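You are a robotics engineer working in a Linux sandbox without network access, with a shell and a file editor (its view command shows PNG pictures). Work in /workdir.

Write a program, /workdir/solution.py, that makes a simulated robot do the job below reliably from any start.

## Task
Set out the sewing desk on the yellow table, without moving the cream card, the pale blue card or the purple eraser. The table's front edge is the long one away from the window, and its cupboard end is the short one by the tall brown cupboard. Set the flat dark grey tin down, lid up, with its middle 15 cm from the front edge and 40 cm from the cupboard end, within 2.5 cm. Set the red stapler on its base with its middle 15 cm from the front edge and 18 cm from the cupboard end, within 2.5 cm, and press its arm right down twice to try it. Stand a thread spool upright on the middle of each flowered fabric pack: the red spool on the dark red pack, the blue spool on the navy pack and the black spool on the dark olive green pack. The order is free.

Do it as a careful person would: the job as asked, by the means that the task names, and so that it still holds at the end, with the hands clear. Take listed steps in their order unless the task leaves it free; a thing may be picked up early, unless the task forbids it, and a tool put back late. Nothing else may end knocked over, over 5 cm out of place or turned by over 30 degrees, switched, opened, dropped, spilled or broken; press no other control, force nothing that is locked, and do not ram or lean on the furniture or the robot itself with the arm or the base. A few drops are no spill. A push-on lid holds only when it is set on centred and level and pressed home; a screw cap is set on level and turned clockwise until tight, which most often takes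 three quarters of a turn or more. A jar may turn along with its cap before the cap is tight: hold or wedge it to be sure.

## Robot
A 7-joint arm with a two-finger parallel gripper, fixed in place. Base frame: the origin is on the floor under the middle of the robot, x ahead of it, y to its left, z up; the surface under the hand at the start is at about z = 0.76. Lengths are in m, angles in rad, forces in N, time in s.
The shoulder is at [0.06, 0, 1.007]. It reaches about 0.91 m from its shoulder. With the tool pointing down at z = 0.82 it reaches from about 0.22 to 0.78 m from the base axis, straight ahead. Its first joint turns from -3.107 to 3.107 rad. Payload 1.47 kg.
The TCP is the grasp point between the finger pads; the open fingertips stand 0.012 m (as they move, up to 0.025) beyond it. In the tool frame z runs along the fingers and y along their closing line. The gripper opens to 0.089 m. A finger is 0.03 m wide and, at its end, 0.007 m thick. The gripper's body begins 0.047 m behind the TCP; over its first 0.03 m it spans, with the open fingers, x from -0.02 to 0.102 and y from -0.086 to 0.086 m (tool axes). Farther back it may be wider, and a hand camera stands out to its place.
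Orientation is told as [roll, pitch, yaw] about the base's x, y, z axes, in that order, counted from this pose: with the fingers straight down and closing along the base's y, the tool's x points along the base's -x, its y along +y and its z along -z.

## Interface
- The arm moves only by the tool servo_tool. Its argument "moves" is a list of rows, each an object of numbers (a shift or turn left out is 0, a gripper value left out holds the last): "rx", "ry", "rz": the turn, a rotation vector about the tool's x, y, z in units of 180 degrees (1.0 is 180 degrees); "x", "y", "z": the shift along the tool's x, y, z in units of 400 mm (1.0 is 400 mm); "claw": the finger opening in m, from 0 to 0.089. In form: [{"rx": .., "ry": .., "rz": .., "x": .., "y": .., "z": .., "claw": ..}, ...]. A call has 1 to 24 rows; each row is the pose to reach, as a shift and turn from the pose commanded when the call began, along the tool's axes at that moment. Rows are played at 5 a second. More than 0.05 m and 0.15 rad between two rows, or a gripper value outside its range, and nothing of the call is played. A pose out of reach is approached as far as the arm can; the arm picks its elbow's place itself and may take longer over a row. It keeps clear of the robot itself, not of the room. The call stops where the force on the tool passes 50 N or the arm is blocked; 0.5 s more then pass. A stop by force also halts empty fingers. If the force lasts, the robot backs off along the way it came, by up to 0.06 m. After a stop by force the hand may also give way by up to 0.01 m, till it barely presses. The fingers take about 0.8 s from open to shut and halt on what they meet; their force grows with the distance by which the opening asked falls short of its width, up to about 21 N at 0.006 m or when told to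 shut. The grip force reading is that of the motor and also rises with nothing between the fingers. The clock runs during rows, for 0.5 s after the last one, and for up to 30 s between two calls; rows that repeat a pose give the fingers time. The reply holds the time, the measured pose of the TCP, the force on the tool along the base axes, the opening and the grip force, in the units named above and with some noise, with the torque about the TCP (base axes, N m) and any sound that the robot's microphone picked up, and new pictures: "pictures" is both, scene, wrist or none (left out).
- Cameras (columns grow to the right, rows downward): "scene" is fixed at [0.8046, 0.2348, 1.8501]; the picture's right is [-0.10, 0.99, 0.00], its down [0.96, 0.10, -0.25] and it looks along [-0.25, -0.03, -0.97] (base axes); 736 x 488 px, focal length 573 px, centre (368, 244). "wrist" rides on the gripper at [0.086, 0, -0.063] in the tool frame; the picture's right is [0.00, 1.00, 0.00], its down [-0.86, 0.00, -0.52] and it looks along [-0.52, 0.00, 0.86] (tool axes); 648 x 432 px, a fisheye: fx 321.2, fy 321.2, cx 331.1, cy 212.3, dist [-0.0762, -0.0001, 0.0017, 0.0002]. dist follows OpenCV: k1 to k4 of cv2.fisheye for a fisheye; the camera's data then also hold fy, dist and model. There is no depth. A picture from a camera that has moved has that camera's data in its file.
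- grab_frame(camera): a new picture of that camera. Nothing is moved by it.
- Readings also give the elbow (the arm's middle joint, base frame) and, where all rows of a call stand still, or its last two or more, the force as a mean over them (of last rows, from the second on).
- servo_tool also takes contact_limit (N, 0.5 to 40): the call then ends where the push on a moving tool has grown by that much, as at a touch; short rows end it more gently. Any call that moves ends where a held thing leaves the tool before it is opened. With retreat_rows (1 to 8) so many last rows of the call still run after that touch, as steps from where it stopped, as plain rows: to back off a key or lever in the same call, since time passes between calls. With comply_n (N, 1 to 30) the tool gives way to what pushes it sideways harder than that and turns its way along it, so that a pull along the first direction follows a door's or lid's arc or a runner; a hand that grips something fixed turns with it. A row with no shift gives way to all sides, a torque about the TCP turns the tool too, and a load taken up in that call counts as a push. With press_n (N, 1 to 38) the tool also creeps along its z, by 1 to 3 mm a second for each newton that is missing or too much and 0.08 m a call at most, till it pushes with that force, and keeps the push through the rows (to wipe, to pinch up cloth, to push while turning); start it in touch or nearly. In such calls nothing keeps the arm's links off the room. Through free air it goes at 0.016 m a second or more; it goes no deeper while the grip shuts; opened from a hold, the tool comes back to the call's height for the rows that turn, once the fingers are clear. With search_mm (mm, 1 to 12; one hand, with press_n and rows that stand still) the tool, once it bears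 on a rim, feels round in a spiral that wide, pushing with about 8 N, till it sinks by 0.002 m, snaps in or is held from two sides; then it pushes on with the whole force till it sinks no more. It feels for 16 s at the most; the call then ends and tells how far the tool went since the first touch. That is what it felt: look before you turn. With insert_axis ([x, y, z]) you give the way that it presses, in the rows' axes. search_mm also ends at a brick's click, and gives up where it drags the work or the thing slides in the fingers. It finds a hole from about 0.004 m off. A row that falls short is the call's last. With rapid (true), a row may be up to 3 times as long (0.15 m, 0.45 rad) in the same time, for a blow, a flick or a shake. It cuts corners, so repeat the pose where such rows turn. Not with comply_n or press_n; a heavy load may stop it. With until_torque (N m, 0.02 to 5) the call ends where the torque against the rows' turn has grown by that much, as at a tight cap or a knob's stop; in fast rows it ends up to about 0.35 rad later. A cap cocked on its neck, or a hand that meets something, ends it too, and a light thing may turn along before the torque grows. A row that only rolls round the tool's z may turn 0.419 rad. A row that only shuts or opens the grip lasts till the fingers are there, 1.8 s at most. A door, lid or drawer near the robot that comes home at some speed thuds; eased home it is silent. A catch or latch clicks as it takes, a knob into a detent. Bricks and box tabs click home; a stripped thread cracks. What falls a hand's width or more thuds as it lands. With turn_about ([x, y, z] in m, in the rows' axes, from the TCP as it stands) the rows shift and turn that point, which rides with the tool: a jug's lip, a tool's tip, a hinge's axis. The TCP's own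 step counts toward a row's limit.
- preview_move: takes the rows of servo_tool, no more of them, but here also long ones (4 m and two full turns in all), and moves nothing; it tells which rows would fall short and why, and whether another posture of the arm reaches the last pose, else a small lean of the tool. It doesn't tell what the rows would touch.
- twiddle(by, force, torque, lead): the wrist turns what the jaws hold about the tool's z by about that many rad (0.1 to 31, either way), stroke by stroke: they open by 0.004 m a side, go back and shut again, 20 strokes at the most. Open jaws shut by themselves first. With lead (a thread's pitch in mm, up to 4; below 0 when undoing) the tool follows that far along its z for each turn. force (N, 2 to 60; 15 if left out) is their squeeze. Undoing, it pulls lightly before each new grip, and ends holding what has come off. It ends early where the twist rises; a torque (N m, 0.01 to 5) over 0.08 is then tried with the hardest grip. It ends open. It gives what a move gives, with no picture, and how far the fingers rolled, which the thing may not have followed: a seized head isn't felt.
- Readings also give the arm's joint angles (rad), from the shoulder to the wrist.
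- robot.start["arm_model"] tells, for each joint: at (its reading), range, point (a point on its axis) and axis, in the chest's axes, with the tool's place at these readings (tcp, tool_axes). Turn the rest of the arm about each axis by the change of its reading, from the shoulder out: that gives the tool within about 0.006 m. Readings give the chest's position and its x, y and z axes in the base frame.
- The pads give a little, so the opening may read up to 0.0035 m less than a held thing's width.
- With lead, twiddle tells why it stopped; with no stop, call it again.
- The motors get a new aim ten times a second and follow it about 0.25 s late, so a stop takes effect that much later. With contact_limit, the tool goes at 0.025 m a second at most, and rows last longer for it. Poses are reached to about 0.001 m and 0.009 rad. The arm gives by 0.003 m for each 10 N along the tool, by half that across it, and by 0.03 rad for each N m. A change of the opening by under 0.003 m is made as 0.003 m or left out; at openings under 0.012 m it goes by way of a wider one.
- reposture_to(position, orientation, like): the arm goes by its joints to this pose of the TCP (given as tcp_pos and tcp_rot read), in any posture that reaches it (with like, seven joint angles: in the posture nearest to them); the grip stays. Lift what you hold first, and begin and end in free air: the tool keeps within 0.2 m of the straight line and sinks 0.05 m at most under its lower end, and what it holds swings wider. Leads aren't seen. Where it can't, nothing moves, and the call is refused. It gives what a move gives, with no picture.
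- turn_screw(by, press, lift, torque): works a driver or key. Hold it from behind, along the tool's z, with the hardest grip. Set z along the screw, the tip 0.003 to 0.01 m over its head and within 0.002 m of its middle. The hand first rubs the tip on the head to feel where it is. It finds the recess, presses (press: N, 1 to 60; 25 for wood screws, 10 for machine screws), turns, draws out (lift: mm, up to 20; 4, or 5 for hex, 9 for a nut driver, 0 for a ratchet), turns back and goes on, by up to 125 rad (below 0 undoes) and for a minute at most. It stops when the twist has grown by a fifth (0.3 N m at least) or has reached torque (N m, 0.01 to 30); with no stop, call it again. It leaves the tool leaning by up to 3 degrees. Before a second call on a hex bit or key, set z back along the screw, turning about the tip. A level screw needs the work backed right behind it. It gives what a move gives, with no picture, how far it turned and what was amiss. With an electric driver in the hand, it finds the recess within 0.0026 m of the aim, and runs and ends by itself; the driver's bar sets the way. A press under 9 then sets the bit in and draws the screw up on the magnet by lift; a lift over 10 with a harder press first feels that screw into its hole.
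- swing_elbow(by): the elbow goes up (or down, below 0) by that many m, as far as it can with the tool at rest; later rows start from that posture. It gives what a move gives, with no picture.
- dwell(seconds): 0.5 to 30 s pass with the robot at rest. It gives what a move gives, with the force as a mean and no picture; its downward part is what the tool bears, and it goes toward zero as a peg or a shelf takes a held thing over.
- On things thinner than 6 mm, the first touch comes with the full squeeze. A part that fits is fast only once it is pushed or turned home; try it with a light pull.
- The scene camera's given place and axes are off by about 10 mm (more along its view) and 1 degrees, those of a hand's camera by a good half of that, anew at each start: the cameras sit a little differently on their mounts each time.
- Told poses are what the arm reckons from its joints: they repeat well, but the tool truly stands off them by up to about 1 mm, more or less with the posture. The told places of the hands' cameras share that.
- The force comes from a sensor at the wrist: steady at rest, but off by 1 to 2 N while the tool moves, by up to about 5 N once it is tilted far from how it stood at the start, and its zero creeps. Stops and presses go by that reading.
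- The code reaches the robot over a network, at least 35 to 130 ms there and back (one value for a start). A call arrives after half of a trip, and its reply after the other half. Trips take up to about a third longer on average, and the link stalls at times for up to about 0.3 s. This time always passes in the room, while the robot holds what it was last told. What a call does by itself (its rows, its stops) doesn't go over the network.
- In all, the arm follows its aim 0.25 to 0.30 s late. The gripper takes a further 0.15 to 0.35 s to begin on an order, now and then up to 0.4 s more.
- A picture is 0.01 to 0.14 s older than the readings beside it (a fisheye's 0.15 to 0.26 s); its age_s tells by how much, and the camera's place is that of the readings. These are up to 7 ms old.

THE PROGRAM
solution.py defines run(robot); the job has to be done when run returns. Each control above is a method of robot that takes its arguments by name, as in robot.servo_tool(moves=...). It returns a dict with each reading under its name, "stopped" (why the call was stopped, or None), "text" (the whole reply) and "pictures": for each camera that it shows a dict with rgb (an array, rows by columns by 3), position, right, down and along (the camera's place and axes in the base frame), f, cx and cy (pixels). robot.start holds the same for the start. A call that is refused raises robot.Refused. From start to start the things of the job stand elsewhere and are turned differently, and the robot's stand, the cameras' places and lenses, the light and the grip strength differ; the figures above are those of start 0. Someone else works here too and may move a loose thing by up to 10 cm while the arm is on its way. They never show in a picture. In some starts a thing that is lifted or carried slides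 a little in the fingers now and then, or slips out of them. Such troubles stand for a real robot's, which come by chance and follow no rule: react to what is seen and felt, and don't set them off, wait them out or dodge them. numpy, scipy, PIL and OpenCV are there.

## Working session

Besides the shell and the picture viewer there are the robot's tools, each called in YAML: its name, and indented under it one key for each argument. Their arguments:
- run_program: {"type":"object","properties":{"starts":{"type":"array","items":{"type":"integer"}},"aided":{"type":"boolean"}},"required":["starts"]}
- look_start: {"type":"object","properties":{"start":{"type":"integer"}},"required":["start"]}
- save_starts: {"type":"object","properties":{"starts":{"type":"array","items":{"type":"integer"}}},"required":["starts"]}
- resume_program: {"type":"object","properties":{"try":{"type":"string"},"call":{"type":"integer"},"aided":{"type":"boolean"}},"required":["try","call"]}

Start 0 reads:
t: 0.0
tcp_pos: [0.3898, 0.3649, 1.0754]
tcp_rot: [0.0, 0.0, 0.0]
ft_force: [0.0, 0.0, 0.0]
wrist_torque: [0.0, 0.0, 0.0]
gripper_width: 0.0888
finger_force: 0.1
joint angles: [0.813, 0.045, 0.023, 1.677, -0.002, 1.419, -2.306]
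elbow: [0.1038, 0.049, 1.2971]
chest position: [-0.0003, 0.0001, 1.0071]
chest axes: [[1.0, 0.0, 0.0], [0.0, 1.0, 0.0], [0.0, 0.0, 1.0]]
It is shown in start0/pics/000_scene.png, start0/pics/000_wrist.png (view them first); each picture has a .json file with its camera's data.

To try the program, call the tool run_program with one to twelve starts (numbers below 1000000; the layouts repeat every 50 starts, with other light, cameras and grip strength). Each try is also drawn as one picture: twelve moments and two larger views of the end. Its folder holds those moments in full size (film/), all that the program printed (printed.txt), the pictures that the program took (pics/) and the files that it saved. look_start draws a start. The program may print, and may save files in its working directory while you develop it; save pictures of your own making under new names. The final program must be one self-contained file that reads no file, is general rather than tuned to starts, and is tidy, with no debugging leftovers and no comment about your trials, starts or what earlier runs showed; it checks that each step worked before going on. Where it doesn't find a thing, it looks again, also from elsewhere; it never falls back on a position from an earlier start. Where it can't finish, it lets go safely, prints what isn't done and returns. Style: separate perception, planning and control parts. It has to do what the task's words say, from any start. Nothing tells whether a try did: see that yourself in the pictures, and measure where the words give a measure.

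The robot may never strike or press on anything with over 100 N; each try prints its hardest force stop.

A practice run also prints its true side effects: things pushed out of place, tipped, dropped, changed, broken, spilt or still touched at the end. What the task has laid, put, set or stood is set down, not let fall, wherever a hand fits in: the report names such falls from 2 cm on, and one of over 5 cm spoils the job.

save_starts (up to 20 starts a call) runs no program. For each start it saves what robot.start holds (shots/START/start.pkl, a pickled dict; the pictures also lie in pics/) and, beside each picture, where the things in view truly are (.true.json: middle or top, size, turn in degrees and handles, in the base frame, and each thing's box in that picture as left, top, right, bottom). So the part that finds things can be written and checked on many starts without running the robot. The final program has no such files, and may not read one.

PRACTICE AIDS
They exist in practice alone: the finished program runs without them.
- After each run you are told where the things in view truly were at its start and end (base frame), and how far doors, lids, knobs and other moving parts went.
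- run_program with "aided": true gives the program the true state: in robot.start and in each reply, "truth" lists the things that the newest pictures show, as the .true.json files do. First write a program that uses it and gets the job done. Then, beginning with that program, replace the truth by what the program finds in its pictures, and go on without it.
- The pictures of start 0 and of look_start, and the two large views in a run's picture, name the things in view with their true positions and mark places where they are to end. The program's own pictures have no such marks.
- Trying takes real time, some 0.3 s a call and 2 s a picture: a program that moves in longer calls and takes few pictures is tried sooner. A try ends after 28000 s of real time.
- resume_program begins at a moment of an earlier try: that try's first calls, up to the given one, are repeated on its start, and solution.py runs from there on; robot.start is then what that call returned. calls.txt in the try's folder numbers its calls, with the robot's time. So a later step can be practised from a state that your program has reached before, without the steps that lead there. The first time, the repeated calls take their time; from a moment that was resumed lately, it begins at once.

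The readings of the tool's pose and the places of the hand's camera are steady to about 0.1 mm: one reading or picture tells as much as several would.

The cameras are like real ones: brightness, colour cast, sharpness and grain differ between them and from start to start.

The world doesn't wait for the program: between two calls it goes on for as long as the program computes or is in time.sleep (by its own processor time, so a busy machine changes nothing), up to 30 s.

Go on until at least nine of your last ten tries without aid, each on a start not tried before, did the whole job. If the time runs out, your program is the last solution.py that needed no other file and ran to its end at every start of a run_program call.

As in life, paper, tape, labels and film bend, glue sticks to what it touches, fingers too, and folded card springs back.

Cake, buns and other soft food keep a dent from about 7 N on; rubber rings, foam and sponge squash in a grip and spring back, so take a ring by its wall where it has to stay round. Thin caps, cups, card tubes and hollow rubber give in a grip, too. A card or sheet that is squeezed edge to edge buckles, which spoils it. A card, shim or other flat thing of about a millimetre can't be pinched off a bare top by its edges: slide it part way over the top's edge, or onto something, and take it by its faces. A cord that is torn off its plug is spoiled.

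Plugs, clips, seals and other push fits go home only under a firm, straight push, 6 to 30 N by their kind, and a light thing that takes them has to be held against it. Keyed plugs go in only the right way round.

```bash
cd /workdir; ls -laR . | head -50; cat start0/pics/*.json; nproc; python3 -c "import cv2, numpy, scipy; print(cv2.__version__, numpy.__version__, scipy.__version__)"; pip list 2>/dev/null
```

```text
.:
total 16
drwxr-xr-x  4 agent agent 4096 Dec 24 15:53 .
drwxr-xr-x 22 root  root  4096 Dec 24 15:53 ..
drwxr-xr-x  2 agent agent 4096 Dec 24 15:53 pics
drwxr-xr-x  3 agent agent 4096 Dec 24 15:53 start0

./pics:
total 8
drwxr-xr-x 2 agent agent 4096 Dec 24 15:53 .
drwxr-xr-x 4 agent agent 4096 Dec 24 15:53 ..

./start0:
total 12
drwxr-xr-x 3 agent agent 4096 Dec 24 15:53 .
drwxr-xr-x 4 agent agent 4096 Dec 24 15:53 ..
drwxr-xr-x 2 agent agent 4096 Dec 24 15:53 pics

./start0/pics:
total 1104
drwxr-xr-x 2 agent agent   4096 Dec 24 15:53 .
drwxr-xr-x 3 agent agent   4096 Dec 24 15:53 ..
-rw-r--r-- 1 agent agent    198 Jan  1  1970 000_scene.json
-rw-r--r-- 1 agent agent 643101 Jan  1  1970 000_scene.png
-rw-r--r-- 1 agent agent    272 Jan  1  1970 000_wrist.json
-rw-r--r-- 1 agent agent 463169 Jan  1  1970 000_wrist.png
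{"position": [0.8046, 0.2348, 1.8501], "right": [-0.1047, 0.9945, 0.0], "down": [0.9624, 0.1013, -0.2522], "along": [-0.2508, -0.0264, -0.9677], "f": 572.7, "cx": 368.0, "cy": 244.0, "age_s": 0.106}{"position": [0.3032, 0.365, 1.1394], "right": [-0.0007, 1.0, 0.0012], "down": [0.8557, -0.0001, 0.5174], "along": [0.5174, 0.0014, -0.8557], "f": 321.2, "cx": 331.1, "cy": 212.3, "fy": 321.2, "dist": [-0.0762, -0.0001, 0.0017, 0.0002], "model": "fisheye", "age_s": 0.216}2
4.12.0 2.3.5 1.16.1
```

View /workdir/start0/pics/000_scene.png

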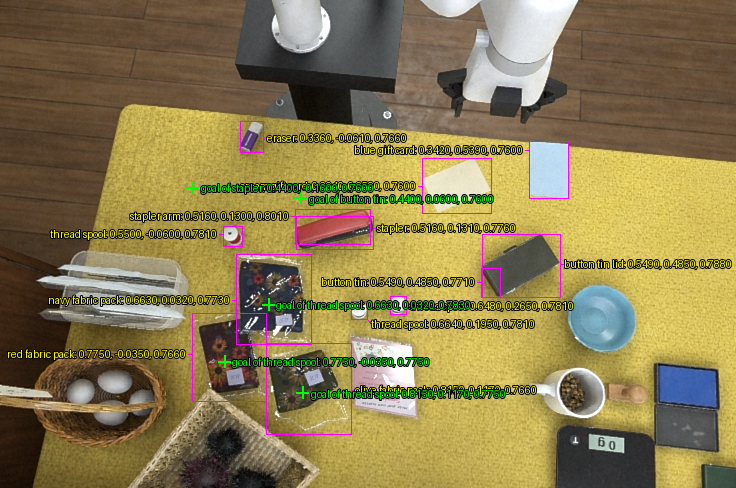

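View /workdir/start0/pics/000_wrist.png

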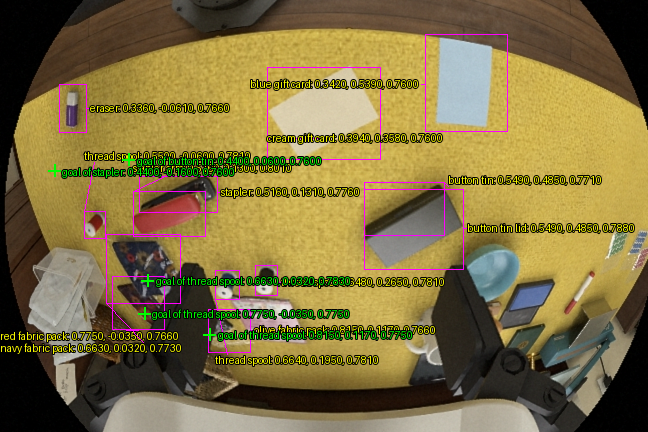

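save_starts:
  starts: [0,1,2,3,4,5,6,7,8,9,10,11,12,13,14,15,16,17,18,19]

```text
shots/0: start.pkl, pics/000_scene.true.json, pics/000_wrist.true.json
shots/1: start.pkl, pics/000_scene.true.json, pics/000_wrist.true.json
shots/2: start.pkl, pics/000_scene.true.json, pics/000_wrist.true.json
shots/3: start.pkl, pics/000_scene.true.json, pics/000_wrist.true.json
shots/4: start.pkl, pics/000_scene.true.json, pics/000_wrist.true.json
shots/5: start.pkl, pics/000_scene.true.json, pics/000_wrist.true.json
shots/6: start.pkl, pics/000_scene.true.json, pics/000_wrist.true.json
shots/7: start.pkl, pics/000_scene.true.json, pics/000_wrist.true.json
shots/8: start.pkl, pics/000_scene.true.json, pics/000_wrist.true.json
shots/9: start.pkl, pics/000_scene.true.json, pics/000_wrist.true.json
shots/10: start.pkl, pics/000_scene.true.json, pics/000_wrist.true.json
shots/11: start.pkl, pics/000_scene.true.json, pics/000_wrist.true.json
shots/12: start.pkl, pics/000_scene.true.json, pics/000_wrist.true.json
shots/13: start.pkl, pics/000_scene.true.json, pics/000_wrist.true.json
shots/14: start.pkl, pics/000_scene.true.json, pics/000_wrist.true.json
shots/15: start.pkl, pics/000_scene.true.json, pics/000_wrist.true.json
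shots/16: start.pkl, pics/000_scene.true.json, pics/000_wrist.true.json
shots/17: start.pkl, pics/000_scene.true.json, pics/000_wrist.true.json
shots/18: start.pkl, pics/000_scene.true.json, pics/000_wrist.true.json
shots/19: start.pkl, pics/000_scene.true.json, pics/000_wrist.true.json
```

look_start:
  start: 1

```text
t: 0.0
tcp_pos: [0.4167, -0.1623, 1.0752]
tcp_rot: [0.0, 0.0, 0.002]
ft_force: [0.0, 0.0, 0.0]
wrist_torque: [0.0, 0.0, 0.0]
gripper_width: 0.0889
finger_force: 0.0
joint angles: [-0.721, -0.304, 0.248, 2.03, 0.075, 1.407, 2.642]
elbow: [0.039, 0.0348, 1.302]
chest position: [-0.0001, 0.0, 1.0069]
chest axes: [[1.0, -0.0002, 0.0], [0.0002, 1.0, 0.0], [0.0, 0.0, 1.0]]
pictures: runs/002_start1/pics/000_scene.png, runs/002_start1/pics/000_wrist.png
```

View /workdir/runs/002_start1/pics/000_scene.png

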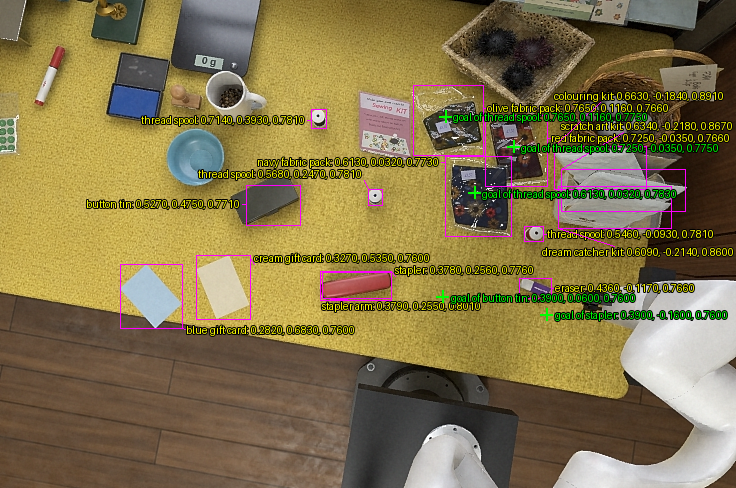

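View /workdir/runs/002_start1/pics/000_wrist.png

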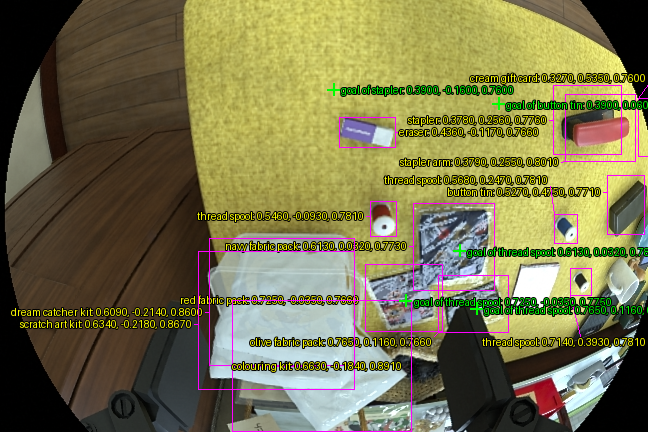

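save_starts:
  starts: [20,21,22,23,24,25,26,27,28,29,30,31,32,33,34,35,36,37,38,39]

```text
shots/20: start.pkl, pics/000_scene.true.json, pics/000_wrist.true.json
shots/21: start.pkl, pics/000_scene.true.json, pics/000_wrist.true.json
shots/22: start.pkl, pics/000_scene.true.json, pics/000_wrist.true.json
shots/23: start.pkl, pics/000_scene.true.json, pics/000_wrist.true.json
shots/24: start.pkl, pics/000_scene.true.json, pics/000_wrist.true.json
shots/25: start.pkl, pics/000_scene.true.json, pics/000_wrist.true.json
shots/26: start.pkl, pics/000_scene.true.json, pics/000_wrist.true.json
shots/27: start.pkl, pics/000_scene.true.json, pics/000_wrist.true.json
shots/28: start.pkl, pics/000_scene.true.json, pics/000_wrist.true.json
shots/29: start.pkl, pics/000_scene.true.json, pics/000_wrist.true.json
shots/30: start.pkl, pics/000_scene.true.json, pics/000_wrist.true.json
shots/31: start.pkl, pics/000_scene.true.json, pics/000_wrist.true.json
shots/32: start.pkl, pics/000_scene.true.json, pics/000_wrist.true.json
shots/33: start.pkl, pics/000_scene.true.json, pics/000_wrist.true.json
shots/34: start.pkl, pics/000_scene.true.json, pics/000_wrist.true.json
shots/35: start.pkl, pics/000_scene.true.json, pics/000_wrist.true.json
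shots/36: start.pkl, pics/000_scene.true.json, pics/000_wrist.true.json
shots/37: start.pkl, pics/000_scene.true.json, pics/000_wrist.true.json
shots/38: start.pkl, pics/000_scene.true.json, pics/000_wrist.true.json
shots/39: start.pkl, pics/000_scene.true.json, pics/000_wrist.true.json
```

```bash
cd /workdir; mkdir -p dev; cat > dev/mont.py <<'E'
import sys,pickle,numpy as np,cv2
def mont(ims,cols,out,scale=1):
    ims=[cv2.resize(i,None,fx=scale,fy=scale,interpolation=cv2.INTER_AREA if scale<1 else cv2.INTER_CUBIC) for i in ims]
    h=max(i.shape[0] for i in ims);w=max(i.shape[1] for i in ims)
    rows=(len(ims)+cols-1)//cols
    M=np.zeros((rows*h,cols*w,3),np.uint8)
    for k,i in enumerate(ims):
        r,c=divmod(k,cols);M[r*h:r*h+i.shape[0],c*w:c*w+i.shape[1]]=i
    cv2.imwrite(out,M[...,::-1])
if __name__=='__main__':
    cam=sys.argv[1];a,b=int(sys.argv[2]),int(sys.argv[3])
    ims=[]
    for s in range(a,b):
        im=pickle.load(open(f'shots/{s}/start.pkl','rb'))['pictures'][cam]['rgb'].copy()
        cv2.putText(im,str(s),(5,25),0,0.9,(255,0,255),2);ims.append(im)
    mont(ims,3,sys.argv[4],float(sys.argv[5]))
E
python3 dev/mont.py scene 0 9 dev/m0.png 0.9; python3 dev/mont.py scene 9 18 dev/m1.png 0.9
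python3 - <<'E'
import json,pickle,numpy as np
for s in range(20):
    st=pickle.load(open(f'shots/{s}/start.pkl','rb'))
    T={}
    for c in ('scene','wrist'):
        for t in json.load(open(f'shots/{s}/pics/000_{c}.true.json'))['things']:
            T[(t['name'],tuple(t.get('centre',t.get('top'))))]=t
    p=st['pictures']['scene']
    print(s,'tcp',st['tcp_pos'],'cam',p['position'],p['along'],p['f'],p['rgb'].shape,st['pictures']['wrist']['f'],st['pictures']['wrist']['rgb'].shape)
    print('   ','; '.join(f"{k[0][:11]} {k[1][0]:.3f},{k[1][1]:.3f} {t.get('yaw','')}" for k,t in T.items() if not k[0].endswith(('arm','lid','kit'))))
E
```

```text
0 tcp [0.3898, 0.3649, 1.0754] cam [0.8046 0.2348 1.8501] [-0.2508 -0.0264 -0.9677] 572.7 (488, 736, 3) 321.2 (432, 648, 3)
    button tin 0.549,0.485 -55.0; yellow tabl 0.450,0.520 -90.0; stapler 0.516,0.131 -70.0; thread spoo 0.550,-0.060 -90.0; red fabric  0.775,-0.035 -72.0; thread spoo 0.664,0.195 -102.0; navy fabric 0.663,0.032 -85.0; thread spoo 0.648,0.265 0.0; olive fabri 0.815,0.117 -68.0; cream gift  0.394,0.358 120.0; blue gift c 0.342,0.539 1.0; eraser 0.336,-0.061 163.0
1 tcp [0.4167, -0.1623, 1.0752] cam [0.3835 0.2168 1.9263] [ 0.0753  0.0128 -0.9971] 557.1 (488, 736, 3) 321.2 (432, 648, 3)
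    button tin 0.527,0.475 -55.0; yellow tabl 0.400,0.520 -90.0; stapler 0.378,0.256 -70.0; thread spoo 0.546,-0.093 -88.0; red fabric  0.725,-0.035 -72.0; thread spoo 0.568,0.247 158.0; navy fabric 0.613,0.032 -85.0; thread spoo 0.714,0.393 -36.0; olive fabri 0.765,0.116 -68.0; cream gift  0.327,0.535 -147.0; blue gift c 0.282,0.683 -127.0; eraser 0.436,-0.117 77.0
2 tcp [0.3378, 0.3337, 1.0533] cam [0.7107 0.3495 1.8349] [-0.2936 -0.1555 -0.9432] 537.8 (488, 736, 3) 321.2 (432, 648, 3)
    button tin 0.457,0.477 -55.0; yellow tabl 0.350,0.520 -90.0; stapler 0.361,0.165 -70.0; thread spoo 0.486,-0.089 -2.0; red fabric  0.675,-0.035 -72.0; thread spoo 0.505,0.201 -162.0; navy fabric 0.563,0.032 -85.0; thread spoo 0.696,0.395 98.0; olive fabri 0.715,0.116 -68.0; cream gift  0.254,0.374 126.0; blue gift c 0.240,0.545 -13.0; eraser 0.209,0.027 37.0; weighing bo 0.535,0.630 -90.0
3 tcp [0.4258, 0.1806, 1.0461] cam [0.652  0.2968 1.8445] [-0.1515 -0.2009 -0.9678] 556.1 (488, 736, 3) 321.2 (432, 648, 3)
    button tin 0.506,0.392 -55.0; yellow tabl 0.450,0.520 -90.0; stapler 0.409,0.165 -70.0; thread spoo 0.540,-0.023 82.0; red fabric  0.775,-0.035 -72.0; thread spoo 0.663,0.265 67.0; navy fabric 0.663,0.032 -85.0; thread spoo 0.675,0.353 151.0; olive fabri 0.815,0.117 -68.0; cream gift  0.344,0.322 12.0; blue gift c 0.464,0.531 102.0; eraser 0.375,-0.130 -61.0
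4 tcp [0.437, 0.2989, 1.027] cam [0.7764 0.0943 1.875 ] [-0.2392  0.0466 -0.9699] 517.2 (488, 736, 3) 321.2 (432, 648, 3)
    button tin 0.503,0.381 -55.0; yellow tabl 0.400,0.520 -90.0; stapler 0.398,0.094 -70.0; thread spoo 0.495,-0.032 -3.0; red fabric  0.725,-0.035 -72.0; thread spoo 0.575,0.229 79.0; navy fabric 0.613,0.032 -85.0; thread spoo 0.751,0.402 141.0; olive fabri 0.765,0.116 -68.0; cream gift  0.354,0.286 -64.0; blue gift c 0.335,0.642 -5.0; eraser 0.439,-0.234 -27.0; weighing bo 0.585,0.630 -90.0
5 tcp [0.435, 0.1332, 1.049] cam [0.8379 0.2525 1.764 ] [-0.3356 -0.0234 -0.9417] 536.4 (488, 736, 3) 321.2 (432, 648, 3)
    button tin 0.543,0.534 -55.0; yellow tabl 0.400,0.570 -90.0; stapler 0.390,0.144 -70.0; thread spoo 0.506,-0.064 -26.0; red fabric  0.725,0.015 -72.0; thread spoo 0.575,0.300 10.0; navy fabric 0.613,0.082 -85.0; thread spoo 0.755,0.435 158.0; olive fabri 0.765,0.166 -68.0; cream gift  0.279,0.367 -177.0; blue gift c 0.285,0.489 94.0; eraser 0.432,-0.122 -7.0
6 tcp [0.1346, 0.4203, 1.0594] cam [0.3775 0.5423 1.8714] [-0.1252 -0.1182 -0.9851] 461.0 (488, 736, 3) 321.2 (432, 648, 3)
    button tin -0.007,0.503 -10.0; yellow tabl -0.050,0.686 -45.0; stapler 0.167,0.319 -25.0; thread spoo 0.521,0.306 -172.0; red fabric  0.572,0.523 -27.0; thread spoo 0.267,0.612 99.0; navy fabric 0.446,0.492 -40.0; thread spoo 0.314,0.829 131.0; olive fabri 0.493,0.659 -23.0; cream gift  -0.002,0.703 -128.0; blue gift c -0.109,0.805 146.0; eraser 0.296,0.144 -111.0
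7 tcp [0.4034, 0.0179, 1.0875] cam [0.6577 0.1298 2.2744] [-0.1306  0.0072 -0.9914] 670.4 (488, 736, 3) 321.2 (432, 648, 3)
    button tin 0.466,0.405 -55.0; yellow tabl 0.400,0.470 -90.0; stapler 0.435,0.062 -70.0; thread spoo 0.529,-0.144 -158.0; red fabric  0.725,-0.085 -72.0; thread spoo 0.564,0.159 140.0; navy fabric 0.613,-0.018 -85.0; thread spoo 0.637,0.293 160.0; olive fabri 0.765,0.066 -68.0; cream gift  0.291,0.306 -173.0; blue gift c 0.310,0.682 78.0; eraser 0.284,-0.161 41.0
8 tcp [0.2519, 0.3629, 1.0585] cam [0.6948 0.6109 2.1783] [-0.225  -0.1215 -0.9668] 670.4 (488, 736, 3) 321.2 (432, 648, 3)
    button tin 0.240,0.537 -10.0; yellow tabl 0.056,0.580 -45.0; stapler 0.279,0.285 -25.0; thread spoo 0.518,0.251 -72.0; red fabric  0.678,0.417 -27.0; thread spoo 0.392,0.557 10.0; navy fabric 0.552,0.386 -40.0; thread spoo 0.382,0.725 -9.0; olive fabri 0.600,0.553 -23.0; cream gift  0.071,0.380 136.0; blue gift c -0.029,0.663 107.0; eraser 0.230,0.221 127.0
9 tcp [0.4571, 0.2761, 1.0048] cam [0.3354 0.3329 2.2251] [ 0.0635 -0.072  -0.9954] 625.0 (488, 736, 3) 321.2 (432, 648, 3)
    button tin 0.537,0.516 -55.0; yellow tabl 0.400,0.570 -90.0; stapler 0.315,0.138 -70.0; thread spoo 0.529,-0.028 77.0; red fabric  0.725,0.015 -72.0; thread spoo 0.594,0.290 -7.0; navy fabric 0.613,0.082 -85.0; thread spoo 0.713,0.430 36.0; olive fabri 0.765,0.166 -68.0; cream gift  0.304,0.350 128.0; blue gift c 0.415,0.648 -10.0; eraser 0.417,-0.038 161.0
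10 tcp [0.3768, 0.3775, 1.0711] cam [0.6051 0.5296 1.8759] [-0.2251 -0.2822 -0.9326] 523.9 (488, 736, 3) 321.2 (432, 648, 3)
    button tin 0.263,0.565 -55.0; yellow tabl 0.350,0.570 -90.0; stapler 0.329,0.110 -70.0; thread spoo 0.443,-0.004 108.0; red fabric  0.675,0.015 -72.0; thread spoo 0.570,0.339 -176.0; navy fabric 0.563,0.082 -85.0; thread spoo 0.704,0.422 -112.0; olive fabri 0.715,0.166 -68.0; cream gift  0.349,0.367 -109.0; blue gift c 0.341,0.707 -114.0; eraser 0.229,0.137 51.0; weighing bo 0.535,0.680 -90.0
11 tcp [0.4598, 0.0533, 1.0908] cam [0.2043 0.2607 1.8985] [ 0.224  -0.0727 -0.9719] 505.5 (488, 736, 3) 321.2 (432, 648, 3)
    button tin 0.375,0.499 -55.0; yellow tabl 0.400,0.520 -90.0; stapler 0.335,0.063 -70.0; thread spoo 0.500,-0.060 -90.0; red fabric  0.725,-0.035 -72.0; thread spoo 0.621,0.274 93.0; navy fabric 0.613,0.032 -85.0; thread spoo 0.779,0.377 58.0; olive fabri 0.765,0.117 -68.0; cream gift  0.528,0.313 -52.0; blue gift c 0.315,0.665 166.0; eraser 0.281,-0.247 -90.0
12 tcp [0.5327, -0.0368, 1.0442] cam [0.4237 0.0746 2.2186] [ 0.0072  0.0023 -1.    ] 669.1 (488, 736, 3) 321.2 (432, 648, 3)
    button tin 0.533,0.358 -55.0; yellow tabl 0.400,0.470 -90.0; stapler 0.430,0.097 -70.0; thread spoo 0.529,-0.139 -43.0; red fabric  0.725,-0.085 -72.0; thread spoo 0.603,0.209 65.0; navy fabric 0.613,-0.018 -85.0; thread spoo 0.644,0.329 94.0; olive fabri 0.765,0.066 -68.0; cream gift  0.330,0.352 -86.0; blue gift c 0.426,0.610 -62.0; eraser 0.443,-0.180 -125.0
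13 tcp [0.2713, 0.3845, 1.0564] cam [ 0.7595 -0.011   1.7421] [-0.2795  0.1629 -0.9462] 457.5 (488, 736, 3) 321.2 (432, 648, 3)
    button tin 0.541,0.474 -55.0; yellow tabl 0.400,0.570 -90.0; stapler 0.332,0.107 -70.0; thread spoo 0.494,0.090 18.0; red fabric  0.725,0.015 -72.0; thread spoo 0.566,0.219 -97.0; navy fabric 0.613,0.082 -85.0; thread spoo 0.734,0.422 135.0; olive fabri 0.765,0.166 -68.0; cream gift  0.358,0.265 140.0; blue gift c 0.361,0.466 94.0; eraser 0.348,-0.174 -178.0
14 tcp [0.3898, 0.0358, 1.0682] cam [0.5388 0.3521 1.8903] [-0.047  -0.1315 -0.9902] 493.6 (488, 736, 3) 321.2 (432, 648, 3)
    button tin 0.504,0.391 -55.0; yellow tabl 0.400,0.520 -90.0; stapler 0.466,0.184 -70.0; thread spoo 0.496,0.004 -162.0; red fabric  0.725,-0.035 -72.0; thread spoo 0.619,0.212 -115.0; navy fabric 0.613,0.032 -85.0; thread spoo 0.695,0.377 -157.0; olive fabri 0.765,0.116 -68.0; cream gift  0.342,0.215 -151.0; blue gift c 0.369,0.661 72.0; eraser 0.275,0.012 109.0
15 tcp [0.3915, -0.0168, 1.1001] cam [0.4999 0.4162 1.8144] [-0.0527 -0.2545 -0.9656] 512.5 (488, 736, 3) 321.2 (432, 648, 3)
    button tin 0.506,0.336 -55.0; yellow tabl 0.400,0.570 -90.0; stapler 0.309,0.142 -70.0; thread spoo 0.523,-0.036 98.0; red fabric  0.725,0.015 -72.0; thread spoo 0.609,0.264 -83.0; navy fabric 0.613,0.082 -85.0; thread spoo 0.671,0.410 77.0; olive fabri 0.765,0.167 -68.0; cream gift  0.314,0.331 26.0; blue gift c 0.495,0.487 166.0; eraser 0.348,-0.044 -49.0
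16 tcp [0.4498, -0.1096, 1.0419] cam [ 0.669  -0.0818  1.8979] [-0.2191  0.0758 -0.9727] 510.9 (488, 736, 3) 321.2 (432, 648, 3)
    button tin 0.420,0.298 -55.0; yellow tabl 0.350,0.370 -90.0; stapler 0.471,0.097 -70.0; thread spoo 0.442,-0.185 -11.0; red fabric  0.675,-0.185 -72.0; thread spoo 0.552,0.071 -93.0; navy fabric 0.563,-0.118 -85.0; thread spoo 0.716,0.253 -100.0; olive fabri 0.715,-0.034 -68.0; cream gift  0.238,0.083 -103.0; blue gift c 0.331,0.562 -18.0; eraser 0.443,-0.342 -104.0
17 tcp [0.4435, -0.052, 1.0392] cam [0.5985 0.2722 1.8367] [-0.0559 -0.1354 -0.9892] 492.8 (488, 736, 3) 321.2 (432, 648, 3)
    button tin 0.470,0.187 -55.0; yellow tabl 0.450,0.520 -90.0; stapler 0.436,0.025 -70.0; thread spoo 0.550,-0.060 -90.0; red fabric  0.775,-0.035 -72.0; thread spoo 0.597,0.183 14.0; navy fabric 0.663,0.032 -85.0; thread spoo 0.682,0.387 20.0; olive fabri 0.815,0.116 -68.0; cream gift  0.406,0.428 6.0; blue gift c 0.446,0.553 19.0; eraser 0.560,-0.170 -31.0
18 tcp [0.3641, 0.1456, 1.1055] cam [ 0.5928 -0.2247  1.7552] [-0.1454  0.2887 -0.9463] 607.0 (488, 736, 3) 321.2 (432, 648, 3)
    button tin 0.492,0.202 -55.0; yellow tabl 0.400,0.470 -90.0; stapler 0.356,0.060 -70.0; thread spoo 0.525,-0.132 72.0; red fabric  0.725,-0.085 -72.0; thread spoo 0.605,0.193 177.0; navy fabric 0.613,-0.018 -85.0; thread spoo 0.724,0.355 4.0; olive fabri 0.765,0.066 -68.0; cream gift  0.309,0.322 -92.0; blue gift c 0.444,0.436 -41.0; eraser 0.441,-0.241 -71.0
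19 tcp [0.4449, 0.0774, 1.0072] cam [0.7763 0.3199 1.8484] [-0.2912 -0.132  -0.9475] 584.1 (488, 736, 3) 321.2 (432, 648, 3)
    button tin 0.491,0.548 -55.0; yellow tabl 0.450,0.520 -90.0; stapler 0.490,0.070 -70.0; thread spoo 0.574,-0.109 172.0; red fabric  0.775,-0.035 -72.0; thread spoo 0.652,0.244 -71.0; navy fabric 0.663,0.032 -85.0; thread spoo 0.680,0.385 -56.0; olive fabri 0.815,0.116 -68.0; cream gift  0.396,0.309 60.0; blue gift c 0.335,0.488 -120.0; eraser 0.346,-0.213 114.0
```

save_starts:
  starts: [40,41,42,43,44,45,46,47,48,49]

```text
shots/40: start.pkl, pics/000_scene.true.json, pics/000_wrist.true.json
shots/41: start.pkl, pics/000_scene.true.json, pics/000_wrist.true.json
shots/42: start.pkl, pics/000_scene.true.json, pics/000_wrist.true.json
shots/43: start.pkl, pics/000_scene.true.json, pics/000_wrist.true.json
shots/44: start.pkl, pics/000_scene.true.json, pics/000_wrist.true.json
shots/45: start.pkl, pics/000_scene.true.json, pics/000_wrist.true.json
shots/46: start.pkl, pics/000_scene.true.json, pics/000_wrist.true.json
shots/47: start.pkl, pics/000_scene.true.json, pics/000_wrist.true.json
shots/48: start.pkl, pics/000_scene.true.json, pics/000_wrist.true.json
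shots/49: start.pkl, pics/000_scene.true.json, pics/000_wrist.true.json
```

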